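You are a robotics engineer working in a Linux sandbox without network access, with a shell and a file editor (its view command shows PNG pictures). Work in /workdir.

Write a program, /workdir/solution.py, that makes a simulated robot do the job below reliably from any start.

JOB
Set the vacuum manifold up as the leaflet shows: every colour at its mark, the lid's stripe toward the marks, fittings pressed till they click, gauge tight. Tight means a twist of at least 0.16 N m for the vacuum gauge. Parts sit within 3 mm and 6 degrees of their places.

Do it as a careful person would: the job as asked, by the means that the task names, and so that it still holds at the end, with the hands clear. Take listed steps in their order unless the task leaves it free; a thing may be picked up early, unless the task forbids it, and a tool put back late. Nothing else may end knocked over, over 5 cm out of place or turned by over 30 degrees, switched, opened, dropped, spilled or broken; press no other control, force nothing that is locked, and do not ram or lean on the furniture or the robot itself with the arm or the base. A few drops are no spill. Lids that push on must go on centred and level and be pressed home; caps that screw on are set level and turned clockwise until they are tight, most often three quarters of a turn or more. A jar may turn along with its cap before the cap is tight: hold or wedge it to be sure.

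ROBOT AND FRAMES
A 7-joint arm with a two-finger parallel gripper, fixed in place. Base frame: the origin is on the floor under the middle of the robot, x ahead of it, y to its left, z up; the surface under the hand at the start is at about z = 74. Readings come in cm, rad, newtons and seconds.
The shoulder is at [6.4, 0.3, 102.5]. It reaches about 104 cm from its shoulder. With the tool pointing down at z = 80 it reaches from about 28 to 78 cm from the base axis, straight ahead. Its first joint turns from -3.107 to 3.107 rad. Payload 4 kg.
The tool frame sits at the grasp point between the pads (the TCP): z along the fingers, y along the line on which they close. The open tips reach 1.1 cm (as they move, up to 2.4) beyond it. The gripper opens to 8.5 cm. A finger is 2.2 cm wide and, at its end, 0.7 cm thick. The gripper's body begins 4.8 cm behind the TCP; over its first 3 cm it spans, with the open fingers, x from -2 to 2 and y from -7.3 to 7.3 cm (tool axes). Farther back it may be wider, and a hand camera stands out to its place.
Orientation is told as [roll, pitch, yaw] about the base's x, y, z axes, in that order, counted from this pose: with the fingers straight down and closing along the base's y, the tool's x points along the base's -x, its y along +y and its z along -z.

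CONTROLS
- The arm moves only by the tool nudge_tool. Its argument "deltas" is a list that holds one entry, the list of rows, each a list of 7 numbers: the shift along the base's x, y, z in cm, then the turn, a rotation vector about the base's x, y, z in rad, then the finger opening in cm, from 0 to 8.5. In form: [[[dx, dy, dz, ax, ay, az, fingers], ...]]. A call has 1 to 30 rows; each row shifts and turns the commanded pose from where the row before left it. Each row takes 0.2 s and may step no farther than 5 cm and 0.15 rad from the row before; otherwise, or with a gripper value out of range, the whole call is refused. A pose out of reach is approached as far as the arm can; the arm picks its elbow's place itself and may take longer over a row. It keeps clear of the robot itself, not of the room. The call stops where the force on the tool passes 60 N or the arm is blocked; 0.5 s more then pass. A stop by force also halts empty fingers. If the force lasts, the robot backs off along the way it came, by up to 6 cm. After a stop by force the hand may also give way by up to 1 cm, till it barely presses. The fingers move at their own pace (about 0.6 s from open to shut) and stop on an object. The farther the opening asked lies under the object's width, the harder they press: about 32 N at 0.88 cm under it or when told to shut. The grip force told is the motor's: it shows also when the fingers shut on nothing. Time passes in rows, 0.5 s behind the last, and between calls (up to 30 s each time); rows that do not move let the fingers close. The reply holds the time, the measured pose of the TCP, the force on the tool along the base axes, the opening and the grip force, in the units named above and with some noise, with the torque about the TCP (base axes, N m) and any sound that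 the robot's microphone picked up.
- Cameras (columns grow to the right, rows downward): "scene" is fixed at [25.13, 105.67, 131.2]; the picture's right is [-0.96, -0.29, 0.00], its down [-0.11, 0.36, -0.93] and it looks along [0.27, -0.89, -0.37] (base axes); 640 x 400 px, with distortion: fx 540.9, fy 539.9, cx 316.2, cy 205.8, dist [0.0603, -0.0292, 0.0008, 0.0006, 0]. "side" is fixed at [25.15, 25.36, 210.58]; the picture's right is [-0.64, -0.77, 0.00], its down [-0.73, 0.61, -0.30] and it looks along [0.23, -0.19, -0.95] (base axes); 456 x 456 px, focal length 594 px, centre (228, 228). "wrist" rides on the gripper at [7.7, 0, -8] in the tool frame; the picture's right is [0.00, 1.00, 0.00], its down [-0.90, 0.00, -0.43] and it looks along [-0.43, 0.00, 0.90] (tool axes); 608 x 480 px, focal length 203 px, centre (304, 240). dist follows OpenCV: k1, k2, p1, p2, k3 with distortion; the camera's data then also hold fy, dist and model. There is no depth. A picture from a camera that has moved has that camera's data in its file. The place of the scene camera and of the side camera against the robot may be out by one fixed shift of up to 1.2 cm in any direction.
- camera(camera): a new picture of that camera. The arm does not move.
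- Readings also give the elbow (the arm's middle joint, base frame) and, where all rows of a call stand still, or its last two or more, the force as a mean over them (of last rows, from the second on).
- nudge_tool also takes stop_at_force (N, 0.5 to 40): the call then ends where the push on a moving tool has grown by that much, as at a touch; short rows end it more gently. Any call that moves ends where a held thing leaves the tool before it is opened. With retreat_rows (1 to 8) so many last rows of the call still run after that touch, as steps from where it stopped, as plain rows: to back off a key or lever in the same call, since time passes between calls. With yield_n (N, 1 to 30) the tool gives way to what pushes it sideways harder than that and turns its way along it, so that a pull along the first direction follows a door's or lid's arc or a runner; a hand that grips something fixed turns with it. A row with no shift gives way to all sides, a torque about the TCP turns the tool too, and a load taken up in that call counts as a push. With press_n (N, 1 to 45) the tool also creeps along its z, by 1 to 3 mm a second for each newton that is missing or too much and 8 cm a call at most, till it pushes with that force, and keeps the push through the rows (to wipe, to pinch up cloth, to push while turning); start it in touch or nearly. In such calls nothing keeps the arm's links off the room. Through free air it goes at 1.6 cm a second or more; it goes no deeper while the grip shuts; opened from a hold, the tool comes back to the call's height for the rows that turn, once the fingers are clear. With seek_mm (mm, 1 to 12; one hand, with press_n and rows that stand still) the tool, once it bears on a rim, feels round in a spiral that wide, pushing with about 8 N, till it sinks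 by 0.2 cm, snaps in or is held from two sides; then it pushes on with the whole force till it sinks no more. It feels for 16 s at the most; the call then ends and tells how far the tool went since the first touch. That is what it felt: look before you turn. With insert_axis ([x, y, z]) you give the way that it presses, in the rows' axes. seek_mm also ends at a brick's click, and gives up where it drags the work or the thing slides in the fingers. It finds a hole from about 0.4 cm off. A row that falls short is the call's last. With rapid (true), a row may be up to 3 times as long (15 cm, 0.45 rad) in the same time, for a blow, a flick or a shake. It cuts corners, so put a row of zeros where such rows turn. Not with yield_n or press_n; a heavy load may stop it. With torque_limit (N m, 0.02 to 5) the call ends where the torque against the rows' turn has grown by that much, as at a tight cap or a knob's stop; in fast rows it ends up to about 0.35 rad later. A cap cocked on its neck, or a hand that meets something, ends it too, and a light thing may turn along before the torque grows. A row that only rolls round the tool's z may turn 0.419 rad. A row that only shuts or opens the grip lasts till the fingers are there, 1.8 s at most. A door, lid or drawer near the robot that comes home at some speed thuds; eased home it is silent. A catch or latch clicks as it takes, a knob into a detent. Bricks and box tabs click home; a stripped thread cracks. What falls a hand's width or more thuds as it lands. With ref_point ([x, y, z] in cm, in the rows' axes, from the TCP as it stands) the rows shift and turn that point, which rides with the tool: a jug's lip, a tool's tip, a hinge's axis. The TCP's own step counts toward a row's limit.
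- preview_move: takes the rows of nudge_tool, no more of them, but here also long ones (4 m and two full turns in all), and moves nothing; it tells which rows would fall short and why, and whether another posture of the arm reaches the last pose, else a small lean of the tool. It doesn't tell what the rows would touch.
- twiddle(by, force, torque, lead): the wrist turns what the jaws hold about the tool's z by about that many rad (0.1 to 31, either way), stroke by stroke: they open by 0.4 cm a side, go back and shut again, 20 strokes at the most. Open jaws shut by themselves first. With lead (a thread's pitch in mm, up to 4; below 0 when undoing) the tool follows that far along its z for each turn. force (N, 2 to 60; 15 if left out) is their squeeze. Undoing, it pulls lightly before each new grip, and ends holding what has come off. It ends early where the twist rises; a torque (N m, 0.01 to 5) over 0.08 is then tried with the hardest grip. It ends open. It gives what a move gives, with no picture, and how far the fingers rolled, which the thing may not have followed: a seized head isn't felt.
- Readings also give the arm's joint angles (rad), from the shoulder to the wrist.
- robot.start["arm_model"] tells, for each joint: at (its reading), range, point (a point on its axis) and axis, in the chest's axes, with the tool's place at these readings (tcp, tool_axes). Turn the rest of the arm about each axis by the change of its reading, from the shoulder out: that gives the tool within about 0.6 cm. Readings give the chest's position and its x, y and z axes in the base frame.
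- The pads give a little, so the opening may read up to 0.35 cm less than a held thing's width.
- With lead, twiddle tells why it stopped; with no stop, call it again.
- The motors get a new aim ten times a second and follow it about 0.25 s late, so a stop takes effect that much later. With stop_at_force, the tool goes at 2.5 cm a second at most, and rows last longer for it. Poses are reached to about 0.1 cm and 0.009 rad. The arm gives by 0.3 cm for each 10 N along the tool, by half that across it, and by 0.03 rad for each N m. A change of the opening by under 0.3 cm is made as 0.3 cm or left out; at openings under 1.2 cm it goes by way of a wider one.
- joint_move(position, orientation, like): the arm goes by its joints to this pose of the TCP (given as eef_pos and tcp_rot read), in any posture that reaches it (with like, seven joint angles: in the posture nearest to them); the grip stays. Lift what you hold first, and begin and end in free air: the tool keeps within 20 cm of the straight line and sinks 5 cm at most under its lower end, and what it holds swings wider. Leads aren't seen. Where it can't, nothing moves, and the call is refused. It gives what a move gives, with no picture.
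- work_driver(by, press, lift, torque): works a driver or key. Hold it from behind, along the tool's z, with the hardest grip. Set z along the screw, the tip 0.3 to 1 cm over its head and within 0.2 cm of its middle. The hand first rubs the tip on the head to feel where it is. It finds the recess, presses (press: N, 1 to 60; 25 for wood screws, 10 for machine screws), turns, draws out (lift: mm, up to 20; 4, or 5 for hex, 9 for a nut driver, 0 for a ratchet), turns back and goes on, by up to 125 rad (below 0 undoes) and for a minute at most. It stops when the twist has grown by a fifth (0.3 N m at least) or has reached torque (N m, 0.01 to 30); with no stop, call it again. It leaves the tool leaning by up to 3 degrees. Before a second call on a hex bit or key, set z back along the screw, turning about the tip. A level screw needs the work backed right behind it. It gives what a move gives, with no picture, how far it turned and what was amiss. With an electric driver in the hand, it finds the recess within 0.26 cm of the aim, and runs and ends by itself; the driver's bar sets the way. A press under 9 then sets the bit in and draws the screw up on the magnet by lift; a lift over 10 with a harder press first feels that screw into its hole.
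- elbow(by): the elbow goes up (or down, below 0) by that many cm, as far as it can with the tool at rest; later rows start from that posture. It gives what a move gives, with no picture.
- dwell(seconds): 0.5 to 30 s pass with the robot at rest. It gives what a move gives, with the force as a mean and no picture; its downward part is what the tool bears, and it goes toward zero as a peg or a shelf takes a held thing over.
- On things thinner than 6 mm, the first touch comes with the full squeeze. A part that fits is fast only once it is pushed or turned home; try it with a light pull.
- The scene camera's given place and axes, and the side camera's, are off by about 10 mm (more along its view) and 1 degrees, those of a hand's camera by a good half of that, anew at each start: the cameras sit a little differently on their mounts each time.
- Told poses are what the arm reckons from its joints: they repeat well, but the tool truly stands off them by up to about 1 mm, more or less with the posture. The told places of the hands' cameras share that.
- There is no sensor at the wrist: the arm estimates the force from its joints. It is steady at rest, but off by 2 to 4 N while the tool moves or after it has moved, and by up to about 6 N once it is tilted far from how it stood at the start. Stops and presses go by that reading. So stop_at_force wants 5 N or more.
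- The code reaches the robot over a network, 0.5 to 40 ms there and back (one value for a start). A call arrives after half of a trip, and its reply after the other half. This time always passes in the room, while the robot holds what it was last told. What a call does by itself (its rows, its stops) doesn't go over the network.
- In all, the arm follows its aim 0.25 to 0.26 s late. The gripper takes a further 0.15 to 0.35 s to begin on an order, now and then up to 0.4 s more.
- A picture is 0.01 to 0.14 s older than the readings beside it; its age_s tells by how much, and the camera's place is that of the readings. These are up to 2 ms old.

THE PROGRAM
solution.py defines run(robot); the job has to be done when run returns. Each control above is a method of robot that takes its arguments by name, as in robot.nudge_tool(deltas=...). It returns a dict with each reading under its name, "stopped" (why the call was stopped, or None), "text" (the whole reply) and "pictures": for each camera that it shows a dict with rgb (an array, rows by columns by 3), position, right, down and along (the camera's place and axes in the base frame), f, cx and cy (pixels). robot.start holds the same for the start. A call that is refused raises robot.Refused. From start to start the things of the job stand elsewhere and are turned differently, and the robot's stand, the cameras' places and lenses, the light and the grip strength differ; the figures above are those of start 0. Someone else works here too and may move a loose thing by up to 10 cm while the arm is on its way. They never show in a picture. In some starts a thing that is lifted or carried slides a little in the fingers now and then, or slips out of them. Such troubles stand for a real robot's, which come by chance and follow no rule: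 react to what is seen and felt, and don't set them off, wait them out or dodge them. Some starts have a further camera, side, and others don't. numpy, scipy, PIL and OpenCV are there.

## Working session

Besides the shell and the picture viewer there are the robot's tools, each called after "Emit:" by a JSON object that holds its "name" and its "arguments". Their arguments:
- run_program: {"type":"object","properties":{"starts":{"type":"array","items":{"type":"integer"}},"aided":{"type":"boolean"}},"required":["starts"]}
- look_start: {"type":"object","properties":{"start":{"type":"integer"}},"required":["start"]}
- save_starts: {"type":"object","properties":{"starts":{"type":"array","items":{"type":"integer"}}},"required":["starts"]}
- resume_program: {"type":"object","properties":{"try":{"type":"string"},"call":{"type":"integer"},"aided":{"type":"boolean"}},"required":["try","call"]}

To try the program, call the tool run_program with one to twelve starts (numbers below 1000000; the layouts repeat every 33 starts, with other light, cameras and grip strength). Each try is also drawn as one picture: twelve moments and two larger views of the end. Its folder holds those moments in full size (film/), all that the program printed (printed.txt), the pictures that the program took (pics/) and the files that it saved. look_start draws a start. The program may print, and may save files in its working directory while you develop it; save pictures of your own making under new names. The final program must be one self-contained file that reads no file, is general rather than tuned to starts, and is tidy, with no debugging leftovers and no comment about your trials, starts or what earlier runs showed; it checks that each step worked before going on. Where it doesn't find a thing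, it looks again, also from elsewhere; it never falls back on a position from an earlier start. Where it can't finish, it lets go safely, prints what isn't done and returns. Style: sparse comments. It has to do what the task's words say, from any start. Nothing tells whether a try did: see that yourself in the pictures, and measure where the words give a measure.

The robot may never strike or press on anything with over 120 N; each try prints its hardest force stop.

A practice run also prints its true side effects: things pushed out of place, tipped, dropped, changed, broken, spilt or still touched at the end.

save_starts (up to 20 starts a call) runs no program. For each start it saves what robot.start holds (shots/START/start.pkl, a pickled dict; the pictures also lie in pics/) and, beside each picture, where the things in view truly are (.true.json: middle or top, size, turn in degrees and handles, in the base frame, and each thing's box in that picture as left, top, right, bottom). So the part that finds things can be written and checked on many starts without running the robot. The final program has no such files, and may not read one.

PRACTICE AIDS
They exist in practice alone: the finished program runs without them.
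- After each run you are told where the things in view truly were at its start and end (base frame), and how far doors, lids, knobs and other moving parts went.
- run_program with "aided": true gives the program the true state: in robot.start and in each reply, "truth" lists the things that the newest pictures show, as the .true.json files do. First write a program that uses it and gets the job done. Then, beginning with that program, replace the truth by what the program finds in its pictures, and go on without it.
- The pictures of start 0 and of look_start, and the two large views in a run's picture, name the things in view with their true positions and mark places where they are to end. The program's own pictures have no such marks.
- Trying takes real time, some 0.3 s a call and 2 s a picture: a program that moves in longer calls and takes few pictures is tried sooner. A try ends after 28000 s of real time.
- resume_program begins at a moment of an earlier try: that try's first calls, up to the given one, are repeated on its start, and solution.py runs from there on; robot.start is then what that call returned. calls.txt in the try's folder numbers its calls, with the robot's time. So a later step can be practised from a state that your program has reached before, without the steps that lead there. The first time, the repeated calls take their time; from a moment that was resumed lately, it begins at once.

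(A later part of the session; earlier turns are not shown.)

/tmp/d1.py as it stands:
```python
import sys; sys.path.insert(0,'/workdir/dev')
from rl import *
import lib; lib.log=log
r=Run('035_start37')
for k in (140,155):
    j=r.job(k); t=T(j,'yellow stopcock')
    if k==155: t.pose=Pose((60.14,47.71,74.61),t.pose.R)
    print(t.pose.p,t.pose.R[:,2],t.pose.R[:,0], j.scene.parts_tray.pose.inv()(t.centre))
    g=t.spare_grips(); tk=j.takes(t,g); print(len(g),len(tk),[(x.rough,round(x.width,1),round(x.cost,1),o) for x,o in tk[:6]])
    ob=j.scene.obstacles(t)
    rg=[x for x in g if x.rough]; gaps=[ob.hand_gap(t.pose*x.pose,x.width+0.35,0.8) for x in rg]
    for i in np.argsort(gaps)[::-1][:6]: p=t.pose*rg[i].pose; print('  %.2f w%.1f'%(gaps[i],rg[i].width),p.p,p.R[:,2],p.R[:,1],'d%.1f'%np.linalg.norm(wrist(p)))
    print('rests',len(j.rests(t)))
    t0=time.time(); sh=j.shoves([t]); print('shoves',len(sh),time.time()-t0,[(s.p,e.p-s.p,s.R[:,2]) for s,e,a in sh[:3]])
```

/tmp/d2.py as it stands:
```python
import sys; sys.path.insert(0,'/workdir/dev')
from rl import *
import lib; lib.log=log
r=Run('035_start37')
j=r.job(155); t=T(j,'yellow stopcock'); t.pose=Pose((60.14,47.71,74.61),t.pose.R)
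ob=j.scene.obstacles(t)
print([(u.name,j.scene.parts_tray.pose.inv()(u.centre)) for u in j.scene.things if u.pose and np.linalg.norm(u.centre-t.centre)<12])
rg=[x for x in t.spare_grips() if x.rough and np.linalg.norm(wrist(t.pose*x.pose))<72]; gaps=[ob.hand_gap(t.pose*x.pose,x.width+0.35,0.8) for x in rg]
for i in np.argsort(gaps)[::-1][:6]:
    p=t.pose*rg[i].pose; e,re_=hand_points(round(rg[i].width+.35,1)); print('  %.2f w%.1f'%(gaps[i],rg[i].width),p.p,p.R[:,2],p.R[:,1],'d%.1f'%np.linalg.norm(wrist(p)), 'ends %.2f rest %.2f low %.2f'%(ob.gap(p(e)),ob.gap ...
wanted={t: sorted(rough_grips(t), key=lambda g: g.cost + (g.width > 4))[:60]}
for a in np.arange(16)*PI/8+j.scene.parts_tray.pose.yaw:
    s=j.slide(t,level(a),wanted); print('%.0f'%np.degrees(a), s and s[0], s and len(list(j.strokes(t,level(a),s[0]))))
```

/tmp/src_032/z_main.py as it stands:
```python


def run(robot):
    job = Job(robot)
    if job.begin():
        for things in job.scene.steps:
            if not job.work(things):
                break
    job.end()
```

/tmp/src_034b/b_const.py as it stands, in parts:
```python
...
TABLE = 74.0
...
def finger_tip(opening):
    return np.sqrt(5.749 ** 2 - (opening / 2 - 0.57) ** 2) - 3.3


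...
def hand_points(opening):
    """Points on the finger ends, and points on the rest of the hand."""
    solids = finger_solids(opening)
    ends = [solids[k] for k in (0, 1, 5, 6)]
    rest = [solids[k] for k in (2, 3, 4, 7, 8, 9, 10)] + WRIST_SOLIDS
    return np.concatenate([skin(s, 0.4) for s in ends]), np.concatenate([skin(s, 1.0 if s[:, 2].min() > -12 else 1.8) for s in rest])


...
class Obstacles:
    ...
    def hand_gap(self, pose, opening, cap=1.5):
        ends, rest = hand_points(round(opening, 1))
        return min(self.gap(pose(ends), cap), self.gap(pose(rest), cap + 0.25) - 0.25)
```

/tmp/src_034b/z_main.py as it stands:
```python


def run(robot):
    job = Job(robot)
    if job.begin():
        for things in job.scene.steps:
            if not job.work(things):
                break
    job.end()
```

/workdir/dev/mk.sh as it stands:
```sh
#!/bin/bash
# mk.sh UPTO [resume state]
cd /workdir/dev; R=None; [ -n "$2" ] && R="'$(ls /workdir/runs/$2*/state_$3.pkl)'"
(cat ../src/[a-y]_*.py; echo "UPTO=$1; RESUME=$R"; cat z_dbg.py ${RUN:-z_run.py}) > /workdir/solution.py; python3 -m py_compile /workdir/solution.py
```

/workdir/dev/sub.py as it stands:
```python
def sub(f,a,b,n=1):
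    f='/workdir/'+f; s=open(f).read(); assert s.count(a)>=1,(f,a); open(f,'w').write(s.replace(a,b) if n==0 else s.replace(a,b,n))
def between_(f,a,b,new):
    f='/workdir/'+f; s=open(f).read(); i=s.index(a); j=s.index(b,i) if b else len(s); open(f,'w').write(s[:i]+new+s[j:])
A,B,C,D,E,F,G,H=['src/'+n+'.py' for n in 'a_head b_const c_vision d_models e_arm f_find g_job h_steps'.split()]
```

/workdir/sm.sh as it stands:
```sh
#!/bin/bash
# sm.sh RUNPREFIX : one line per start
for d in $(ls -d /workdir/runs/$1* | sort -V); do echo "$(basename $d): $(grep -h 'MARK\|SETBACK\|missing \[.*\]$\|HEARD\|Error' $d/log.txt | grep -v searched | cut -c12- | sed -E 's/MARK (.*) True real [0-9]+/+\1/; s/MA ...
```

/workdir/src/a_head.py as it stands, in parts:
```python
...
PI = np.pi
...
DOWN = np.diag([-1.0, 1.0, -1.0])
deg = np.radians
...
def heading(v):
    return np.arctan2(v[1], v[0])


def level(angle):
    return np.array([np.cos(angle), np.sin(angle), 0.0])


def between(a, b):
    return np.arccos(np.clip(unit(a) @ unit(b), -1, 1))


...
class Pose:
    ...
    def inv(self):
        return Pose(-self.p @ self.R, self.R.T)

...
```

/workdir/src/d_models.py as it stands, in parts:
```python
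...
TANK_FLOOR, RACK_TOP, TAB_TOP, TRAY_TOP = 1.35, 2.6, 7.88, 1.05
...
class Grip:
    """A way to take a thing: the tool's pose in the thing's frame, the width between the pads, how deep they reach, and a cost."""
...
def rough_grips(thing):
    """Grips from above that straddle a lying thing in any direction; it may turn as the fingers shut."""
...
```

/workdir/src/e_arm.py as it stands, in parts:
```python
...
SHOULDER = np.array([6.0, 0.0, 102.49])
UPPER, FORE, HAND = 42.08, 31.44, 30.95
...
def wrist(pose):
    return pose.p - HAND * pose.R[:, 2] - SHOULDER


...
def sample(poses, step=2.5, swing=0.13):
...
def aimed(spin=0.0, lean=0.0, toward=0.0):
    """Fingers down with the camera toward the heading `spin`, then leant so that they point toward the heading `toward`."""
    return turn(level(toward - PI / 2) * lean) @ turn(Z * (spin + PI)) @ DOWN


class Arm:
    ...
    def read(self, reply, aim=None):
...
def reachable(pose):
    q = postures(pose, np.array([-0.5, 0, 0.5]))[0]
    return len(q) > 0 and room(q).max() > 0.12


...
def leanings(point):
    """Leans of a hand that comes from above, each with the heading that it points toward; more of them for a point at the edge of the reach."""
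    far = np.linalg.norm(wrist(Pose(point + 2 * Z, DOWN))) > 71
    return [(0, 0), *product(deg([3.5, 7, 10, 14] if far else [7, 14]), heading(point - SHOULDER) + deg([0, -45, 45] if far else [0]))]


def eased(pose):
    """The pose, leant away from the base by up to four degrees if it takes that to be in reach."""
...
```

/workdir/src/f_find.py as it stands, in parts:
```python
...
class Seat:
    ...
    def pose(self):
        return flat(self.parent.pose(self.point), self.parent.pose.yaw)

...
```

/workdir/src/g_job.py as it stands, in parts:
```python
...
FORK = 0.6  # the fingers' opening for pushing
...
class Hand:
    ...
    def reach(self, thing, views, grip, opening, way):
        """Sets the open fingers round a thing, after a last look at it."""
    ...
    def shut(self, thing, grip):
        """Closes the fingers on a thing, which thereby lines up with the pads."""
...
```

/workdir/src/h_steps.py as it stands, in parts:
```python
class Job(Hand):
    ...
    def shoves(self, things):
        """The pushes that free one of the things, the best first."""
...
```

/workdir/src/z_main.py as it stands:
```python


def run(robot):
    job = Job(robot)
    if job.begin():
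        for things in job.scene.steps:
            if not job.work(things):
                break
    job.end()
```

```bash
cd /workdir/dev; python3 - <<'E'
from sub import *
between_(E,'def leanings(point):','def eased(pose):','''def leanings(point, spin):
    """Turns of a hand whose fingers come down at a point: upright or leant away from the base, at least as far as it takes to be in reach."""
    outward, excess = heading(point - SHOULDER), np.linalg.norm(wrist(Pose(point + 2 * Z, DOWN))) - 71.6
    if excess < 0:
        return [aimed(spin, lean, outward) for lean in deg([0, 7, 14])]
    return [aimed(spin, excess / HAND / np.cos(a) + more, outward + a) for a, more in deg([(0, 0), (-25, 0), (25, 0), (-50, 0), (50, 0), (0, 7)])]


''')
between_(D,'def rough_grips(thing):','def flat_grips','''def rough_grips(thing):
    """Grips from above that straddle a lying thing in any direction; it may turn as the fingers shut."""
    body, grips, bearing = thing.body, [], heading(thing.pose.R[:, 2])
    core = thing.pose(np.outer(np.linspace(0, thing.length, 21), Z))
    long = thing.length > 2 * thing.radius + 3
    anchors = core[[10, 6, 14, 17]] if long else [thing.pose(Z * (thing.length / 2 + 0.25))]
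    for spin, (rank, anchor), aside in product(deg(np.arange(0, 360, 7.5)), enumerate(anchors), (0, -0.45, 0.45, -0.85, 0.85)):
        point = anchor + aside * level(bearing + spin)
        for frame in (Pose(point, R) for R in leanings(point, bearing + spin)):
            (x, y, _), (core_x, _, core_z) = frame.inv()(body).T, frame.inv()(core).T
            within = abs(core_x) < 1.0
            if not within.any() or long and not (within.all() or abs(np.sin(spin)) < 0.45 and aside == 0) or rank and within.all():
                continue
            lo, hi = y[abs(x) < 1.25].min(), y[abs(x) < 1.25].max()
            for depth in (thing.radius - 0.13, 0.35):
                end = frame((0, (lo + hi) / 2, core_z[within].max() + min(depth, 0.8)))
                cost = 2.5 + abs(np.sin(2 * spin)) + abs(aside) + 2 * between(frame.R[:, 2], -Z) + 0.2 * rank + 2 * max(0, 0.5 - depth)
                grips.append(Grip(thing.pose.inv()(end), *(frame.R.T @ thing.pose.R)[[2, 1]], hi - lo, 0.8, cost, rough=True))
    return grips


''')
between_(H,'        floors = [floor for floor','    def shoves(self','''        floors = [floor for floor in (TABLE, TABLE + TRAY_TOP) if floor < middle[2]]
        for spin, aside, floor in product(range(4), (0, -0.45, 0.45, -0.9, 0.9), floors):
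            point = middle + aside * np.cross(Z, way)
            for R in leanings(max(point - 3 * way, point + distance * way, key=np.linalg.norm), heading(way) + spin * PI / 2):
                tool = Pose(point - finger_tip(FORK) * R[:, 2], R)
                tool += (floor + 0.2 - tool(hand_points(FORK)[0])[:, 2].min()) * Z
                back = next((s for s in np.arange(0, 7, 0.3) if alone.hand_gap(tool + -s * way, FORK) > 0.5), 0)
                start, end = tool + -back * way, tool + (distance + 0.6 - back) * way
                if back > 1 and reachable(start) and reachable(end):
                    gaps = [everything.hand_gap(start + h * Z, FORK, 0.5) for h in (0, 1.5, 3.5)] + [fixed.hand_gap(pose, FORK, 0.5) for pose in sample([start, end], 1.0)]
                    if min(gaps) > 0.18:
                        yield 0.2 * distance + abs(aside) + 2 * between(R[:, 2], -Z) + 0.3 * (spin % 2) + 3 * max(0, 0.38 - min(gaps)) + floor - TABLE, start, end

''')
E
python3 /tmp/d2.py; time python3 /tmp/d1.py
```

```text
[('yellow column', array([8.08, 8.42, 5.94])), ('yellow stopcock', array([15.96, 12.11,  0.64]))]
  0.11 w3.2 [61.6  48.47 76.48] [ 0.09  0.03 -1.  ] [ 1.   -0.02  0.09] d71.3 ends 0.12 rest 0.36 low 73.92
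  0.11 w3.2 [61.6  48.47 76.48] [ 0.09  0.03 -1.  ] [-1.    0.02 -0.09] d71.3 ends 0.12 rest 0.36 low 73.92
  0.07 w3.3 [61.55 48.38 76.56] [ 0.06  0.05 -1.  ] [-0.99 -0.11 -0.07] d71.2 ends 0.07 rest 0.39 low 74.03
  0.07 w3.3 [61.56 48.39 76.44] [ 0.06  0.05 -1.  ] [-0.99 -0.11 -0.07] d71.2 ends 0.07 rest 0.38 low 73.90
  0.06 w3.3 [61.5  48.44 76.5 ] [ 0.09  0.03 -1.  ] [-0.99 -0.11 -0.09] d71.3 ends 0.06 rest 0.47 low 73.95
  0.05 w3.3 [61.5  48.44 76.5 ] [ 0.09  0.03 -1.  ] [0.99 0.11 0.09] d71.3 ends 0.05 rest 0.47 low 73.95
-0 None None
22 None None
45 None None
67 1.7 0
90 1.7 0
112 1.7 0
135 2.7 0
157 3.7 0
180 None None
202 None None
225 None None
247 None None
270 None None
292 None None
315 None None
337 None None
[60.3  47.69 75.03] [ 1.   -0.   -0.02] [-0.01  0.45 -0.89] [16.24 12.07  1.04]
3308 0 []
  -0.10 w3.3 [61.99 48.5  76.86] [ 0.1   0.03 -0.99] [-0.96  0.26 -0.09] d71.3
  -0.11 w3.3 [61.93 48.6  76.75] [ 0.15 -0.02 -0.99] [ 0.95 -0.26  0.15] d71.4
  -0.11 w3.3 [61.93 48.6  76.75] [ 0.15 -0.02 -0.99] [-0.95  0.26 -0.15] d71.4
  -0.13 w3.3 [61.99 48.5  76.86] [ 0.1   0.03 -0.99] [ 0.96 -0.26  0.09] d71.3
  -0.13 w2.8 [62.27 48.48 76.84] [ 0.15 -0.02 -0.99] [-0.91  0.38 -0.15] d71.5
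  -0.13 w2.8 [62.27 48.48 76.84] [ 0.15 -0.02 -0.99] [ 0.91 -0.38  0.15] d71.5
rests 24
shoves 0 8.745319843292236 []
[60.14 47.71 74.61] [ 1.   -0.02  0.  ] [ 0.02  0.91 -0.41] [15.96 12.11  0.64]
3168 0 []
  0.11 w3.2 [61.6  48.47 76.48] [ 0.09  0.03 -1.  ] [ 1.   -0.02  0.09] d71.3
  0.11 w3.2 [61.6  48.47 76.48] [ 0.09  0.03 -1.  ] [-1.    0.02 -0.09] d71.3
  0.07 w3.3 [61.55 48.38 76.56] [ 0.06  0.05 -1.  ] [-0.99 -0.11 -0.07] d71.2
  0.07 w3.3 [61.56 48.39 76.44] [ 0.06  0.05 -1.  ] [-0.99 -0.11 -0.07] d71.2
  0.06 w3.3 [61.5  48.44 76.5 ] [ 0.09  0.03 -1.  ] [-0.99 -0.11 -0.09] d71.3
  0.05 w3.3 [61.5  48.44 76.5 ] [ 0.09  0.03 -1.  ] [0.99 0.11 0.09] d71.3
rests 24
shoves 0 6.746432065963745 []
real	0m27.319s
user	0m26.533s
sys	0m0.074s
```

```bash
cd /workdir/dev; python3 - <<'E'
from sub import *
sub(D,'''            for depth in (thing.radius - 0.13, 0.35):
                end = frame((0, (lo + hi) / 2, core_z[within].max() + min(depth, 0.8)))
''','''            lowest = body[:, 2].min() + 0.1 + np.abs(frame.R[2, :2]) @ (1.1, (hi - lo) / 2 + 0.9)
            for depth in (thing.radius - 0.13, 0.35):
                end = frame((0, (lo + hi) / 2, core_z[within].max() + min(depth, 0.8)))
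                end[2] = max(end[2], lowest)
                if frame.inv()(end)[2] < core_z[within].max():
                    continue
''')
E
python3 /tmp/d2.py | head -7; time python3 /tmp/d1.py
```

```text
[('yellow column', array([8.08, 8.42, 5.94])), ('yellow stopcock', array([15.96, 12.11,  0.64]))]
  0.28 w3.2 [61.61 48.48 76.71] [ 0.09  0.03 -1.  ] [ 1.   -0.02  0.09] d71.3 ends 0.33 rest 0.53 low 74.15
  0.28 w3.2 [61.61 48.48 76.71] [ 0.09  0.03 -1.  ] [-1.    0.02 -0.09] d71.3 ends 0.33 rest 0.53 low 74.15
  0.27 w3.2 [61.6  48.47 76.71] [ 0.09  0.03 -1.  ] [ 1.   -0.02  0.09] d71.3 ends 0.33 rest 0.52 low 74.15
  0.27 w3.2 [61.6  48.47 76.71] [ 0.09  0.03 -1.  ] [-1.    0.02 -0.09] d71.3 ends 0.33 rest 0.52 low 74.15
  0.13 w3.2 [61.64 48.42 76.68] [ 0.07  0.06 -1.  ] [ 1.   -0.02  0.06] d71.3 ends 0.33 rest 0.38 low 74.15
  0.13 w3.2 [61.64 48.42 76.68] [ 0.07  0.06 -1.  ] [-1.    0.02 -0.06] d71.3 ends 0.34 rest 0.38 low 74.15
[60.3  47.69 75.03] [ 1.   -0.   -0.02] [-0.01  0.45 -0.89] [16.24 12.07  1.04]
3308 0 []
  -0.10 w3.3 [61.99 48.5  76.86] [ 0.1   0.03 -0.99] [-0.96  0.26 -0.09] d71.3
  -0.11 w3.3 [61.93 48.6  76.75] [ 0.15 -0.02 -0.99] [ 0.95 -0.26  0.15] d71.4
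  -0.11 w3.3 [61.93 48.6  76.75] [ 0.15 -0.02 -0.99] [-0.95  0.26 -0.15] d71.4
  -0.11 w3.3 [61.94 48.59 76.69] [ 0.15 -0.02 -0.99] [ 0.95 -0.26  0.15] d71.4
  -0.12 w3.3 [61.94 48.59 76.69] [ 0.15 -0.02 -0.99] [-0.95  0.26 -0.15] d71.4
  -0.13 w3.3 [61.99 48.5  76.86] [ 0.1   0.03 -0.99] [ 0.96 -0.26  0.09] d71.3
rests 24
shoves 0 8.760076522827148 []
[60.14 47.71 74.61] [ 1.   -0.02  0.  ] [ 0.02  0.91 -0.41] [15.96 12.11  0.64]
2892 4 [(True, np.float64(3.2), np.float64(3.6), np.float64(4.337345587128629)), (True, np.float64(3.2), np.float64(3.6), np.float64(4.3373455871286435)), (True, np.float64(3.2), np.float64(3.8), np.float64(4.337345587128629)), (True, np.float64(3.2), np.float64(3.8), np.float64(4.3373455871286435))]
  0.28 w3.2 [61.61 48.48 76.71] [ 0.09  0.03 -1.  ] [ 1.   -0.02  0.09] d71.3
  0.28 w3.2 [61.61 48.48 76.71] [ 0.09  0.03 -1.  ] [-1.    0.02 -0.09] d71.3
  0.27 w3.2 [61.6  48.47 76.71] [ 0.09  0.03 -1.  ] [ 1.   -0.02  0.09] d71.3
  0.27 w3.2 [61.6  48.47 76.71] [ 0.09  0.03 -1.  ] [-1.    0.02 -0.09] d71.3
  0.13 w3.2 [61.64 48.42 76.68] [ 0.07  0.06 -1.  ] [ 1.   -0.02  0.06] d71.3
  0.13 w3.2 [61.64 48.42 76.68] [ 0.07  0.06 -1.  ] [-1.    0.02 -0.06] d71.3
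rests 24
shoves 2 7.8650054931640625 [(array([57.86, 48.87, 76.92]), array([ 7.3 , -0.06,  0.  ]), array([ 0.37, -0.08, -0.93])), (array([57.86, 48.87, 76.92]), array([ 7.3 , -0.06,  0.  ]), array([ 0.37, -0.08, -0.93]))]
real	0m28.285s
user	0m27.613s
sys	0m0.084s
```

```bash
cd /workdir; ./sm.sh 035; grep -v "  look" runs/035_start58/log.txt | grep -B9 -A1 "SETBACK" | cut -c1-190
```

```text
035_start37: S 233 missing [] +gauge +rack +redT +yT +gT +bT +pT +lid ~snap +redS ~snap +plug ~snap +gS ~snap +bS ~snap +pS 4x!no grip FAIL(yS) ~snap +gC ~snap +bC ~snap +pC ~snap +redC FAIL(yC) MARK end real 2233  [2233s]
035_start42: S 221 missing ['pC'] +gauge +rack +redT +yT +gT +bT +pT +lid ~snap +bS ~snap +pS ~snap +plug ~snap +redS ~snap +yS ~snap +gS ~snap +pC ~snap +redC ~snap +yC ~snap +gC ~snap +bC MARK end real 2327  [2327s]
035_start45: S 220 missing [] +gauge !the held thing left the tool +rack +redT +yT +gT +bT +pT +lid !its wing is not to be seen ~snap +plug ~snap +redS !the held thing left the tool ~snap +pS !the held thing left the tool !its wing is not to be seen ~snap +gS !its wing is not to be seen ~snap +yS ~snap +bS ~snap +redC ~snap +gC !the held thing left the tool ~snap +pC ~snap +yC ~snap +bC MARK end real 2839  [2839s]
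035_start48: S 221 missing [] +gauge +rack +redT +yT +gT +bT +pT +lid ~snap +gS ~snap +redS ~snap +yS ~snap +pS !it has been moved ~snap +bS ~snap +plug ~snap +redC ~snap +yC ~snap +bC ~snap +pC ~snap +gC MARK end real 2657  [2657s]
035_start55: S 227 missing [] +gauge +rack +redT +yT +gT +bT +pT +lid ~snap +yS ~snap +plug ~snap +redS ~snap +gS ~snap +bS ~snap +pS ~snap +gC ~snap +bC !no way to carry it ~snap +yC ~snap +redC ~snap +pC MARK end real 2359  [2359s]
035_start56: S 238 missing ['plug'] 3x!it has been moved +gauge !the fingers met something 4x!it does not go in FAIL(rack) MARK end real 1116  [1116s]
035_start58: S 218 missing [] +gauge +rack +redT +yT +gT +bT +pT +lid ~snap +yS ~snap +bS !the grip is not right ~snap +plug ~snap +redS !it slides in the fingers ~snap +gS !it does not go home ~snap +pS ~snap +redC ~snap +yC ~snap +pC 2x!the force on the tool changed by as much as was asked !the held thing left the tool ~snap +bC ~snap +gC MARK end real 2868  [2868s]
 438   762 purple stopcock trouble 0.2
 443   768   refit parts tray 0.51 196 [0.11 0.08 0.  ]
 443   768   refit purple column 0.64 226 [-0.09  0.07  0.12]
 443   768   refit purple stopcock 0.74 210 [-0.09  0.13  0.19]
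 443   768   at [46.16 33.81 76.6 ] [-0.78  0.02 -0.62] yaw -77.7 merit 0.74 seat [66.09  6.38 85.49]
 443   768   grip cost 2.64 open 2.25 lean 62 [-1.39  1.87  3.08] axis [-0.93  0.   -0.37] tried 4
 447   772   last look 0.69 57 aside 0.05, all 0.68 [-0.01 -0.   -0.02]
 450   776   at grip [ 0.01 -0.05  0.04] [ 2.5 -2.  -1.1] None
 451   777   shut 0.00 of 1.15 21.9 [ 2.3 -1.8 -1.7] None
 451   777   SETBACK the grip is not right
 453   780 plug trouble 0.2
--
 690  1168 MARK red stopcock True real 1430
 690  1168 green stopcock trouble 0.6
 695  1174   refit green stopcock 0.73 223 [-0.1   0.49 -0.18]
 695  1174   at [51.97 10.94 74.61] [-0.01  1.   -0.  ] yaw -179.6 merit 0.73 seat [66.59 -3.49 85.49]
 695  1174   grip cost 1.21 open 2.25 lean 30 [-0.4   2.15  3.42] axis [ 0.87  0.   -0.5 ] tried 1
 699  1180   last look 0.72 70 aside 0.26, all 0.60 [-0. -0.  0.]
 702  1183   at grip [-0.03 -0.   -0.03] [ 0.9 -0.7  0.3] None
 703  1184   shut 1.13 of 1.15 30.1 [ 1.  -0.6  0.3] None
 706  1186   hold firm 0.12 28 [-0.01 -0.    0.   -0.   -0.   -0.    0.   -0.    0.  ] slid 0.51 [-0.34 -0.07 -0.01  0.   -0.02 -0.   -0.01 -0.    0.  ]
 706  1186   SETBACK it slides in the fingers
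 714  1197 green stopcock trouble 1.8
--
 906  1481   pressed 24 [ 0.27 -0.03 -0.21] tilt [-0.8 -0.2] F [-0.8 -3.2 23.4]
 907  1483   push 30 {} {'stopped': None}
 907  1483   pressed 30 [ 0.25 -0.06 -0.3 ] tilt [-1.1 -0.3] F [-1.3 -2.7 29.4]
 908  1484   push 36 {} {'stopped': None}
 908  1484   pressed 36 [ 0.24 -0.09 -0.34] tilt [-1.2 -0.4] F [-4.1 -2.8 36.7]
 909  1486   push 44 {} {'stopped': None}
 909  1486   pressed 44 [ 0.25 -0.12 -0.38] tilt [-1.6 -0.4] F [-5.1 -2.4 43.8]
 910  1488   push 4.3 {} {'stopped': None}
 910  1488   eased [ 0.27  0.29 -0.27] tilt [-0.3 -0.2] F [ 4.6 -3.4  4. ]
 914  1493   SETBACK it does not go home
 916  1495 purple stopcock trouble 3.0
--
1137  1796 MARK purple column True real 2189
1137  1796 green column trouble 0.2
1143  1816   refit parts tray 0.44 737 [ 0.25 -0.05 -0.  ]
1143  1816   refit green column 0.60 452 [ 0.06 -0.06  0.47]
1143  1816   at [61.87 29.25 76.08] [-0.09 -0.99  0.07] yaw -5.1 merit 0.60 seat [66.72 -3.37 87.86]
1143  1816   grip cost 3.55 open 7.73 lean 0 [0.73 1.06 3.61] axis [ 0.    1.   -0.07] tried 1
1147  1842   last look 0.67 131 aside 0.16, all 0.65 [ 0.   -0.01 -0.07]
1150  1845   at grip [ 0.02 -0.05 -0.11] [1.1 0.3 0.7] None
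1151  1847   shut 5.92 of 7.03 29.1 [ 0.7 -0.7  7.7] None
1152  1849   SETBACK stopped in row 3: the force on the tool changed by as much as was asked; the commanded pose now lies on the row's line, as far along as the tool got
1154  1867   push 6 {'seek_mm': 3} {'stopped': None, 'the tool went since the first touch': [-0.38, 0.06, -0.01]}
1161  1875 blue column trouble 0.2
1166  1883   refit parts tray 0.53 1137 [-0.24  0.12  0.01]
1166  1883   refit blue column 0.00 406 [-0.3  -0.12  0.42]
1166  1883   searched ['blue column'] missing []
1166  1883   at [61.35 39.68 75.75] [ 0.17 -0.98  0.04] yaw 9.6 merit 0.64 seat [66.35  3.22 87.86]
1166  1883   grip cost 3.06 open 8.16 lean 0 [-0.21  1.13  3.61] axis [-0.13 -0.99 -0.04] tried 1
1170  1904   last look 0.41 102 aside 0.23, all 0.61 [0.02 0.01 0.  ]
1173  1907   at grip [0.   0.1  0.18] [2.5 1.9 3.9] None
1174  1908   shut 6.21 of 7.06 29.4 [ 0.6 -1.5 10.6] None
1175  1910   SETBACK stopped in row 3: the force on the tool changed by as much as was asked; the commanded pose now lies on the row's line, as far along as the tool got
1177  1928   push 6 {'seek_mm': 3} {'stopped': None, 'the tool went since the first touch': [0.17, 0.37, -0.01]}
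--
1198  1966   refit parts tray 0.56 489 [ 0.25 -0.21  0.  ]
1198  1966   refit green column 0.60 467 [ 0.01 -0.2   0.  ]
1198  1966   refit blue column 0.00 367 [ 0.06  0.45 -0.63]
1198  1966   searched ['blue column'] missing []
1198  1966   at [62.93 32.39 75.75] [-0.22 -0.97  0.04] yaw -12.4 merit 0.60 seat [66.72 -3.37 87.86]
1198  1966   grip cost 3.06 open 8.16 lean 0 [0.24 1.12 3.61] axis [-0.13  0.99 -0.04] tried 1
1202  1990   last look 0.66 127 aside 0.35, all 0.63 [-0.04  0.11  0.38]
1204  1994   at grip [-0.01  0.01 -0.1 ] [1.6 2.  0.4] None
1205  1996   shut 3.48 of 7.06 30.0 [-1.1 -8.2 21.1] None
1207  1999   SETBACK stopped in row 3: the held thing left the tool; the commanded pose is now the measured one
1209  2001 blue column trouble 1.4
```

```bash
cd /workdir; grep -v "  look" runs/035_start58/log.txt | awk '$1>=830 && $1<=960' | cut -c1-170
```

```text
 831  1379   over [ 0.04 -0.04  1.22] tilt [0.2 0. ] F [ 3.3 -0.6  0.4]
 832  1382   tap [ 0.05 -0.05  0.33] tilt [ 0.2 -0. ] F [1.4 0.1 1.8] True
 835  1386   tap [0.02 0.07 1.01] tilt [-0.  -0.2] F [ 3.6  0.5 -0.2] True
 838  1390   tap [ 0.03 -0.02  0.34] tilt [ 0.2 -0.5] F [3.1 1.  0.8] True
 842  1395 purple stopcock trouble 1.8
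 847  1400   refit purple stopcock 0.24 256 [-0.13  0.08  0.12]
 847  1400   searched ['purple stopcock'] missing ['purple stopcock']
 863  1420   tank 0.68 [ 0.27 -0.02  0.  ]
 881  1443   tank 0.58 [ 0.27 -0.05  0.  ]
 891  1463   refit purple stopcock 0.52 220 [-0.07 -0.05 -0.08]
 891  1463   at [66.02  6.57 85.88] [0. 0. 1.] yaw -43.9 merit 0.52 seat [66.28  6.32 85.49]
 895  1469   last look 0.47 55 aside 0.21, all 0.49 [ 0.   -0.02 -0.02]
 898  1472   at grip [ 0.03 -0.07  0.02] [ 1.   0.2 -1.6] None
 899  1472   wing -42.6 (was -43.8) score 0.44 146 [-0.03  0.18 -5.16]
 901  1474   shut 1.16 of 1.15 29.5 [ 0.7  0.  -0.4] None
 901  1474   turn 45.9 0.0
 903  1476   wing -4.4 (was 3.4) score 0.47 82 [-0.05  0.15 -5.03]
 903  1476   turn 5.3 0.0
 904  1477   turn -0.0 0.0
 905  1479   push 15 {} {'stopped': None}
 905  1479   pressed 15 [ 0.28  0.16 -0.05] tilt [-0.3 -0.1] F [-1.4 -2.3 15. ]
 906  1481   push 24 {} {'stopped': None}
 906  1481   pressed 24 [ 0.27 -0.03 -0.21] tilt [-0.8 -0.2] F [-0.8 -3.2 23.4]
 907  1483   push 30 {} {'stopped': None}
 907  1483   pressed 30 [ 0.25 -0.06 -0.3 ] tilt [-1.1 -0.3] F [-1.3 -2.7 29.4]
 908  1484   push 36 {} {'stopped': None}
 908  1484   pressed 36 [ 0.24 -0.09 -0.34] tilt [-1.2 -0.4] F [-4.1 -2.8 36.7]
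 909  1486   push 44 {} {'stopped': None}
 909  1486   pressed 44 [ 0.25 -0.12 -0.38] tilt [-1.6 -0.4] F [-5.1 -2.4 43.8]
 910  1488   push 4.3 {} {'stopped': None}
 910  1488   eased [ 0.27  0.29 -0.27] tilt [-0.3 -0.2] F [ 4.6 -3.4  4. ]
 914  1493   SETBACK it does not go home
 916  1495 purple stopcock trouble 3.0
 921  1499   refit purple stopcock 0.54 296 [0.04 0.14 0.7 ]
 921  1499   at [66.01  6.71 85.93] [-0.  0.  1.] yaw 6.6 merit 0.54 seat [66.28  6.32 85.49]
 925  1503   last look 0.45 54 aside 0.21, all 0.53 [ 0.   -0.01 -0.01]
 928  1506   at grip [ 0.12 -0.02  0.02] [0.6 0.2 1. ] None
 929  1506   wing 10.1 (was 6.7) score 0.46 145 [-0.22 -0.04 -5.22]
 931  1508   shut 1.16 of 1.15 30.1 [ 1.5 -0.1  1.7] None
 931  1508   turn -6.8 0.0
 933  1510   wing 1.4 (was 3.2) score 0.51 79 [ 0.03  0.15 -4.95]
 933  1510   turn 1.3 0.0
 934  1511   turn 0.0 0.0
 935  1513   push 15 {} {'stopped': None}
 935  1513   pressed 15 [ 0.25  0.19 -0.09] tilt [-0.5 -0.3] F [-1.2  0.  14. ]
 936  1514   HEARD snap
 936  1514   push 24 {} {'stopped': None, 'heard': 'snap'}
 936  1514   pressed 24 [ 0.24  0.12 -0.22] tilt [-0.9 -0.4] F [-2.6 -0.2 23.7]
 937  1517   push 3 {} {'stopped': None}
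 937  1517   eased [ 0.23  0.2  -0.22] tilt [-0.5 -0.2] F [ 3.6 -1.1  2.7]
 941  1520 MARK purple stopcock True real 1881
 941  1520 red column trouble 0.2
 946  1527   refit red column 0.72 368 [-0.14  0.41  0.  ]
 946  1527   at [47.65  3.83 74.7 ] [ 0.49 -0.87  0.04] yaw 28.1 merit 0.72 seat [ 67.14 -10.16  87.86]
 946  1527   grip cost 0.72 open 2.60 lean 63 [-0.69  1.22  5.45] axis [-0.42 -0.   -0.91] tried 1
 950  1536   last look 0.61 113 aside 0.12, all 0.67 [-0.07 -0.03  0.  ]
 953  1539   at grip [-0.03 -0.02  0.02] [ 2.3  1.8 -0.4] None
 954  1540   shut 1.45 of 1.50 29.9 [ 1.9  2.3 -0.2] None
 957  1542   hold firm 0.37 73 [-0.05 -0.05 -0.   -0.    0.    0.   -0.   -0.    0.  ] slid 0.38 [-0.08 -0.06  0.03 -0.   -0.02  0.    0.   -0.    0.  ]
 959  1547   hold firm 0.26 72 [ 0.   -0.03 -0.   -0.   -0.    0.    0.   -0.   -0.  ] slid 0.26 [-0.05 -0.04  0.04  0.   -0.04  0.    0.   -0.    0.  ]
 959  1547   sight parts tray 0.65 624 [ 0.01 -0.23  0.07  0.39]
 959  1547   hover error [ 0.17 -0.27 -1.25  0.    0.   -0.  ]
```

```bash
cd /workdir/dev; cat > final.sh <<'E'
#!/bin/bash
cd /workdir; cat src/[a-y]_*.py src/z_main.py | grep -v '#DBG' | python3 -c "
import sys,re
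s=sys.stdin.read()
s=re.sub(r'\n\n+(\n    def )',r'\n\1',s); s=re.sub(r'\n{4,}','\n\n\n',s)
open('${1:-solution.py}','w').write(s.rstrip('\n')+'\n')"
python3 -m py_compile ${1:-solution.py}; wc ${1:-solution.py}
E
chmod +x final.sh; ./final.sh /tmp/final.py; python3 -m pyflakes /tmp/final.py 2>&1 | head; ./mk.sh 123456; cp -r ../src /tmp/src_036
```

```text
  2392  15830 123459 /tmp/final.py
python3.13: No module named pyflakes
```

Emit:
{"name": "run_program", "arguments": {"starts": [70,89,61,52,59,46,66]}}

```text
start 70: the program ran to its end; ended at 944 s after 486 calls; force stops 0; side effects: none; picture: runs/036_start70/film.png
truly, at the start (base frame, cm): manifold tank middle [60.8, 5.1, 79.1], turned -91.0 degrees; collection rack middle [68.5, -31.4, 79.0], turned -127.0 degrees; manifold lid middle [55.1, -31.6, 76.4], turned -82.0 degrees; red collection tube middle [61.7, 39.7, 79.2], turned -90.0 degrees; yellow collection tube middle [61.7, 27.1, 79.2], turned -90.0 degrees; green collection tube middle [61.7, 35.5, 79.2], turned -90.0 degrees; blue collection tube middle [61.7, 43.9, 79.2], turned -90.0 degrees; purple collection tube middle [61.7, 31.3, 79.2], turned -90.0 degrees; red stopcock middle [37.5, 35.2, 74.5], turned 17.0 degrees; red filter column middle [56.9, 26.5, 75.9], turned 157.0 degrees; yellow stopcock middle [61.9, 47.7, 74.9], turned 90.0 degrees; yellow filter column middle [53.7, 43.9, 78.9], turned -90.0 degrees; green stopcock middle [50.3, 36.0, 75.6], turned -58.0 degrees; green filter column middle [57.7, 46.2, 75.9], turned -12.0 degrees; blanking plug middle [47.8, -3.5, 74.6], turned -2.0 degrees; blue stopcock middle [48.8, 41.9, 75.6], turned 2.0 degrees
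truly, at the end (base frame, cm): manifold tank middle [60.8, 5.1, 79.1], turned -91.0 degrees; collection rack middle [61.1, 8.4, 79.3], turned -90.0 degrees; manifold lid middle [61.1, 8.3, 84.9], turned -91.0 degrees; red collection tube middle [61.1, 16.6, 79.5], turned -135.0 degrees; yellow collection tube middle [61.1, 13.3, 79.5], turned -121.0 degrees; green collection tube middle [61.2, 10.1, 79.5], turned -179.0 degrees; blue collection tube middle [61.2, 3.6, 79.5], turned -45.0 degrees; purple collection tube middle [61.1, 0.2, 79.5], turned 90.0 degrees; red stopcock middle [37.5, 35.2, 74.5], turned 17.0 degrees; red filter column middle [56.9, 26.5, 75.9], turned 158.0 degrees; yellow stopcock middle [61.9, 47.7, 74.9], turned 90.0 degrees; yellow filter column middle [53.7, 43.9, 78.9], turned -90.0 degrees; green stopcock middle [50.2, 36.0, 75.6], turned -58.0 degrees; green filter column middle [57.7, 46.2, 75.9], turned -10.0 degrees; blanking plug middle [47.8, -3.5, 74.6], turned -2.0 degrees; blue stopcock middle [48.8, 41.9, 75.6], turned 2.0 degrees
Not done: lid, red stopcock, yellow stopcock, green stopcock, blue stopcock, purple stopcock, plug, red column, yellow column, green column, blue column, purple column

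start 89: the program ran to its end; ended at 2577 s after 1469 calls; force stops 0; side effects: none; picture: runs/036_start89/film.png
truly, at the start (base frame, cm): manifold tank middle [71.2, -9.4, 79.1], turned -76.0 degrees; collection rack middle [81.0, -41.0, 78.9], turned 159.0 degrees; manifold lid middle [65.3, -41.1, 76.4], turned -86.0 degrees; red collection tube middle [71.7, 24.7, 79.2], turned -90.0 degrees; yellow collection tube middle [71.7, 12.1, 79.2], turned -90.0 degrees; green collection tube middle [71.7, 20.5, 79.2], turned -90.0 degrees; blue collection tube middle [71.7, 28.9, 79.2], turned -90.0 degrees; purple collection tube middle [71.7, 16.3, 79.2], turned -90.0 degrees; red stopcock middle [48.6, 16.1, 74.5], turned 101.0 degrees; red filter column middle [66.1, 26.6, 75.9], turned 170.0 degrees; yellow stopcock middle [49.9, 32.5, 74.8], turned 70.0 degrees; yellow filter column middle [52.5, 20.9, 76.1], turned -125.0 degrees; green stopcock middle [60.3, 28.3, 75.6], turned -114.0 degrees; green filter column middle [63.7, 16.3, 78.9], turned -90.0 degrees; blanking plug middle [55.5, -20.4, 74.6], turned -70.0 degrees; blue stopcock middle [59.3, 24.1, 75.6], turned -46.0 degrees
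truly, at the end (base frame, cm): manifold tank middle [71.2, -9.5, 79.1], turned -76.0 degrees; collection rack middle [70.8, -6.2, 79.3], turned -76.0 degrees; manifold lid middle [70.7, -6.3, 84.9], turned -76.0 degrees; red collection tube middle [68.8, 1.8, 79.5], turned 29.0 degrees; yellow collection tube middle [69.6, -1.3, 79.5], turned -70.0 degrees; green collection tube middle [70.4, -4.6, 79.5], turned -166.0 degrees; blue collection tube middle [71.9, -10.9, 79.5], turned -31.0 degrees; purple collection tube middle [72.9, -14.1, 79.5], turned 104.0 degrees; red stopcock middle [68.4, 1.6, 87.1], turned -76.0 degrees; red filter column middle [68.7, 1.7, 91.4], turned 135.0 degrees; yellow stopcock middle [69.2, -1.6, 87.1], turned -76.0 degrees; yellow filter column middle [69.5, -1.5, 91.4], turned -105.0 degrees; green stopcock middle [70.0, -4.8, 87.1], turned -76.0 degrees; green filter column middle [70.3, -4.7, 91.4], turned -90.0 degrees; blanking plug middle [71.1, -7.9, 86.7], turned -162.0 degrees; blue stopcock middle [71.6, -11.2, 87.1], turned -77.0 degrees
The manifold is set up.

start 61: the program ran to its end; ended at 1882 s after 1132 calls; force stops 0; side effects: none; picture: runs/036_start61/film.png
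truly, at the start (base frame, cm): manifold tank middle [54.9, 5.9, 79.1], turned 72.0 degrees; collection rack middle [55.6, -29.3, 79.0], turned 90.0 degrees; manifold lid middle [47.4, -26.3, 76.4], turned -92.0 degrees; red collection tube middle [56.7, 39.7, 79.2], turned -90.0 degrees; yellow collection tube middle [56.7, 27.1, 79.2], turned -90.0 degrees; green collection tube middle [56.7, 35.5, 79.2], turned -90.0 degrees; blue collection tube middle [56.7, 43.9, 79.2], turned -90.0 degrees; purple collection tube middle [56.7, 31.3, 79.2], turned -90.0 degrees; red stopcock middle [53.5, 42.6, 75.6], turned -47.0 degrees; red filter column middle [45.3, 43.4, 75.9], turned 175.0 degrees; yellow stopcock middle [52.5, 46.3, 75.6], turned -34.0 degrees; yellow filter column middle [45.5, 26.6, 75.8], turned -23.0 degrees; green stopcock middle [37.5, 44.3, 75.6], turned -123.0 degrees; green filter column middle [37.0, 33.0, 75.8], turned -141.0 degrees; blanking plug middle [38.0, -14.4, 75.7], turned 1.0 degrees; blue stopcock middle [52.4, 30.7, 75.6], turned 168.0 degrees
truly, at the end (base frame, cm): manifold tank middle [54.9, 5.9, 79.1], turned 72.0 degrees; collection rack middle [53.5, 2.9, 79.3], turned 71.0 degrees; manifold lid middle [53.5, 3.0, 84.9], turned 71.0 degrees; red collection tube middle [50.8, -4.8, 79.5], turned -154.0 degrees; yellow collection tube middle [52.0, -1.8, 79.5], turned 117.0 degrees; green collection tube middle [53.0, 1.3, 79.5], turned -19.0 degrees; blue collection tube middle [55.2, 7.5, 79.5], turned 86.0 degrees; purple collection tube middle [56.2, 10.7, 79.5], turned 71.0 degrees; red stopcock middle [51.2, -5.0, 87.1], turned 73.0 degrees; red filter column middle [50.9, -4.9, 91.4], turned -169.0 degrees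; yellow stopcock middle [52.2, -1.8, 87.1], turned 74.0 degrees; yellow filter column middle [52.0, -1.7, 91.4], turned 151.0 degrees; green stopcock middle [53.3, 1.3, 87.1], turned 72.0 degrees; green filter column middle [53.0, 1.4, 91.4], turned 84.0 degrees; blanking plug middle [54.1, 4.5, 86.7], turned 158.0 degrees; blue stopcock middle [55.4, 7.6, 87.1], turned 71.0 degrees
The manifold is set up.

start 52: the program ran to its end; ended at 2281 s after 1317 calls; force stops 0; side effects: none; picture: runs/036_start52/film.png
truly, at the start (base frame, cm): manifold tank middle [71.3, -13.9, 79.1], turned -91.0 degrees; collection rack middle [75.7, -46.2, 79.0], turned 76.0 degrees; manifold lid middle [64.7, -46.0, 76.4], turned -96.0 degrees; red collection tube middle [71.7, 19.7, 79.2], turned -90.0 degrees; yellow collection tube middle [71.7, 7.1, 79.2], turned -90.0 degrees; green collection tube middle [71.7, 15.5, 79.2], turned -90.0 degrees; blue collection tube middle [71.7, 23.9, 79.2], turned -90.0 degrees; purple collection tube middle [71.7, 11.3, 79.2], turned -90.0 degrees; red stopcock middle [51.9, 26.0, 75.6], turned 156.0 degrees; red filter column middle [52.2, 11.5, 75.9], turned -23.0 degrees; yellow stopcock middle [67.3, 19.3, 75.6], turned -127.0 degrees; yellow filter column middle [58.9, 15.7, 75.9], turned 11.0 degrees; green stopcock middle [48.8, 23.5, 74.6], turned 38.0 degrees; green filter column middle [59.9, 23.1, 75.9], turned 171.0 degrees; blanking plug middle [49.4, -20.7, 74.6], turned 141.0 degrees; blue stopcock middle [45.8, 17.6, 74.5], turned -179.0 degrees
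truly, at the end (base frame, cm): manifold tank middle [71.3, -13.9, 79.1], turned -91.0 degrees; collection rack middle [71.8, -10.7, 79.3], turned 89.0 degrees; manifold lid middle [71.6, -10.8, 84.9], turned -91.0 degrees; red collection tube middle [72.0, -2.5, 79.5], turned 134.0 degrees; yellow collection tube middle [71.9, -5.7, 79.5], turned 119.0 degrees; green collection tube middle [71.8, -9.1, 79.5], turned -1.0 degrees; blue collection tube middle [71.8, -15.7, 79.5], turned 104.0 degrees; purple collection tube middle [71.6, -19.0, 79.5], turned -46.0 degrees; red stopcock middle [71.4, -2.5, 87.1], turned -91.0 degrees; red filter column middle [71.7, -2.5, 91.4], turned 48.0 degrees; yellow stopcock middle [71.4, -5.8, 87.1], turned -92.0 degrees; yellow filter column middle [71.7, -5.8, 91.4], turned 40.0 degrees; green stopcock middle [71.3, -9.1, 87.1], turned -93.0 degrees; green filter column middle [71.6, -9.1, 91.4], turned -73.0 degrees; blanking plug middle [71.6, -12.4, 86.7], turned 130.0 degrees; blue stopcock middle [71.2, -15.7, 87.1], turned -91.0 degrees
Not done: purple stopcock, purple column

start 59: the program ran to its end; ended at 2293 s after 1364 calls; force stops 0; side effects: none; picture: runs/036_start59/film.png
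truly, at the start (base frame, cm): manifold tank middle [65.6, -14.5, 79.1], turned -106.0 degrees; collection rack middle [73.4, -52.6, 78.9], turned -54.0 degrees; manifold lid middle [58.1, -47.4, 76.4], turned -91.0 degrees; red collection tube middle [66.7, 19.7, 79.2], turned -90.0 degrees; yellow collection tube middle [66.7, 7.1, 79.2], turned -90.0 degrees; green collection tube middle [66.7, 15.5, 79.2], turned -90.0 degrees; blue collection tube middle [66.7, 23.9, 79.2], turned -90.0 degrees; purple collection tube middle [66.7, 11.3, 79.2], turned -90.0 degrees; red stopcock middle [61.8, 26.2, 75.6], turned -165.0 degrees; red filter column middle [43.3, 14.1, 75.2], turned -97.0 degrees; yellow stopcock middle [45.1, 20.7, 75.3], turned -150.0 degrees; yellow filter column middle [53.9, 26.5, 75.8], turned 153.0 degrees; green stopcock middle [44.4, 25.7, 74.8], turned -163.0 degrees; green filter column middle [54.4, 9.3, 75.9], turned 161.0 degrees; blanking plug middle [48.5, -25.3, 74.6], turned -142.0 degrees; blue stopcock middle [56.0, 14.8, 75.7], turned -43.0 degrees
truly, at the end (base frame, cm): manifold tank middle [65.6, -14.4, 79.1], turned -106.0 degrees; collection rack middle [66.8, -11.5, 79.3], turned 74.0 degrees; manifold lid middle [66.7, -11.5, 84.9], turned -106.0 degrees; red collection tube middle [69.1, -3.6, 79.5], turned 119.0 degrees; yellow collection tube middle [68.2, -6.7, 79.5], turned -136.0 degrees; green collection tube middle [67.2, -9.9, 79.5], turned -16.0 degrees; blue collection tube middle [65.5, -16.2, 79.5], turned 74.0 degrees; purple collection tube middle [64.5, -19.4, 79.5], turned 29.0 degrees; red stopcock middle [68.7, -3.5, 87.1], turned -107.0 degrees; red filter column middle [69.0, -3.5, 91.4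], turned -59.0 degrees; yellow stopcock middle [67.8, -6.6, 87.1], turned -106.0 degrees; yellow filter column middle [68.1, -6.7, 91.4], turned -77.0 degrees; green stopcock middle [66.9, -9.8, 87.1], turned -107.0 degrees; green filter column middle [67.2, -9.9, 91.4], turned 53.0 degrees; blanking plug middle [66.3, -13.0, 86.7], turned 66.0 degrees; blue stopcock middle [65.1, -16.1, 87.1], turned -106.0 degrees
The manifold is set up.

start 46: the program ran to its end; ended at 1887 s after 1132 calls; force stops 0; side effects: none; picture: runs/036_start46/film.png
truly, at the start (base frame, cm): manifold tank middle [63.5, -8.7, 79.1], turned -67.0 degrees; collection rack middle [70.4, -46.4, 79.0], turned -91.0 degrees; manifold lid middle [61.4, -46.2, 76.4], turned -91.0 degrees; red collection tube middle [66.7, 24.7, 79.2], turned -90.0 degrees; yellow collection tube middle [66.7, 12.1, 79.2], turned -90.0 degrees; green collection tube middle [66.7, 20.5, 79.2], turned -90.0 degrees; blue collection tube middle [66.7, 28.9, 79.2], turned -90.0 degrees; purple collection tube middle [66.7, 16.3, 79.2], turned -90.0 degrees; red stopcock middle [54.9, 30.5, 75.6], turned 175.0 degrees; red filter column middle [53.7, 27.3, 75.9], turned 5.0 degrees; yellow stopcock middle [62.6, 30.6, 75.6], turned -106.0 degrees; yellow filter column middle [44.2, 22.8, 75.3], turned 109.0 degrees; green stopcock middle [54.4, 19.1, 75.6], turned -63.0 degrees; green filter column middle [47.8, 28.9, 75.9], turned 158.0 degrees; blanking plug middle [42.6, -30.0, 74.6], turned -118.0 degrees; blue stopcock middle [64.0, 14.5, 75.6], turned -52.0 degrees
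truly, at the end (base frame, cm): manifold tank middle [63.5, -8.7, 79.1], turned -67.0 degrees; collection rack middle [62.5, -5.7, 79.3], turned -66.0 degrees; manifold lid middle [62.5, -5.7, 84.9], turned -67.0 degrees; red collection tube middle [59.2, 1.8, 79.5], turned -64.0 degrees; yellow collection tube middle [60.5, -1.3, 79.5], turned -37.0 degrees; green collection tube middle [61.9, -4.2, 79.5], turned 24.0 degrees; blue collection tube middle [64.4, -10.3, 79.5], turned 114.0 degrees; purple collection tube middle [65.8, -13.3, 79.5], turned 69.0 degrees; red stopcock middle [59.0, 1.8, 87.1], turned -68.0 degrees; red filter column middle [59.3, 1.9, 91.4], turned -67.0 degrees; yellow stopcock middle [60.3, -1.2, 87.1], turned -67.0 degrees; yellow filter column middle [60.6, -1.1, 91.4], turned -97.0 degrees; green stopcock middle [61.6, -4.3, 87.1], turned -63.0 degrees; green filter column middle [61.9, -4.1, 91.4], turned -40.0 degrees; blanking plug middle [63.2, -7.2, 86.7], turned -129.0 degrees; blue stopcock middle [64.2, -10.3, 87.1], turned -66.0 degrees
The manifold is set up.

start 66: the program ran to its end; ended at 2150 s after 1311 calls; force stops 0; side effects: none; picture: runs/036_start66/film.png
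truly, at the start (base frame, cm): manifold tank middle [70.7, -9.3, 79.1], turned -94.0 degrees; collection rack middle [71.8, -41.2, 79.0], turned 79.0 degrees; manifold lid middle [63.7, -44.2, 76.4], turned -94.0 degrees; red collection tube middle [71.7, 24.7, 79.2], turned -90.0 degrees; yellow collection tube middle [71.7, 12.1, 79.2], turned -90.0 degrees; green collection tube middle [71.7, 20.5, 79.2], turned -90.0 degrees; blue collection tube middle [71.7, 28.9, 79.2], turned -90.0 degrees; purple collection tube middle [71.7, 16.3, 79.2], turned -90.0 degrees; red stopcock middle [48.7, 20.8, 74.5], turned -149.0 degrees; red filter column middle [49.0, 28.2, 75.5], turned -108.0 degrees; yellow stopcock middle [53.1, 18.2, 75.6], turned -45.0 degrees; yellow filter column middle [66.5, 13.5, 75.9], turned 12.0 degrees; green stopcock middle [68.1, 22.1, 75.6], turned 59.0 degrees; green filter column middle [67.9, 29.9, 75.8], turned -173.0 degrees; blanking plug middle [51.6, -22.0, 74.6], turned -13.0 degrees; blue stopcock middle [48.6, 13.8, 74.5], turned -173.0 degrees
truly, at the end (base frame, cm): manifold tank middle [63.3, -10.4, 79.1], turned -92.0 degrees; collection rack middle [63.8, -7.3, 79.3], turned 87.0 degrees; manifold lid middle [63.7, -7.3, 84.9], turned -92.0 degrees; red collection tube middle [64.1, 0.9, 79.5], turned 87.0 degrees; yellow collection tube middle [64.1, -2.4, 79.5], turned 117.0 degrees; green collection tube middle [63.9, -5.7, 79.5], turned 178.0 degrees; blue collection tube middle [63.6, -12.3, 79.5], turned -48.0 degrees; purple collection tube middle [63.4, -15.6, 79.5], turned 42.0 degrees; red stopcock middle [63.7, 1.0, 87.1], turned -94.0 degrees; red filter column middle [64.0, 1.0, 91.4], turned -144.0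 degrees; yellow stopcock middle [63.6, -2.3, 87.1], turned -91.0 degrees; yellow filter column middle [63.9, -2.3, 91.4], turned 31.0 degrees; green stopcock middle [63.4, -5.6, 87.1], turned -94.0 degrees; green filter column middle [63.7, -5.6, 91.4], turned 89.0 degrees; blanking plug middle [63.6, -8.9, 86.7], turned -161.0 degrees; blue stopcock middle [63.2, -12.2, 87.1], turned -90.0 degrees
The manifold is set up.
```

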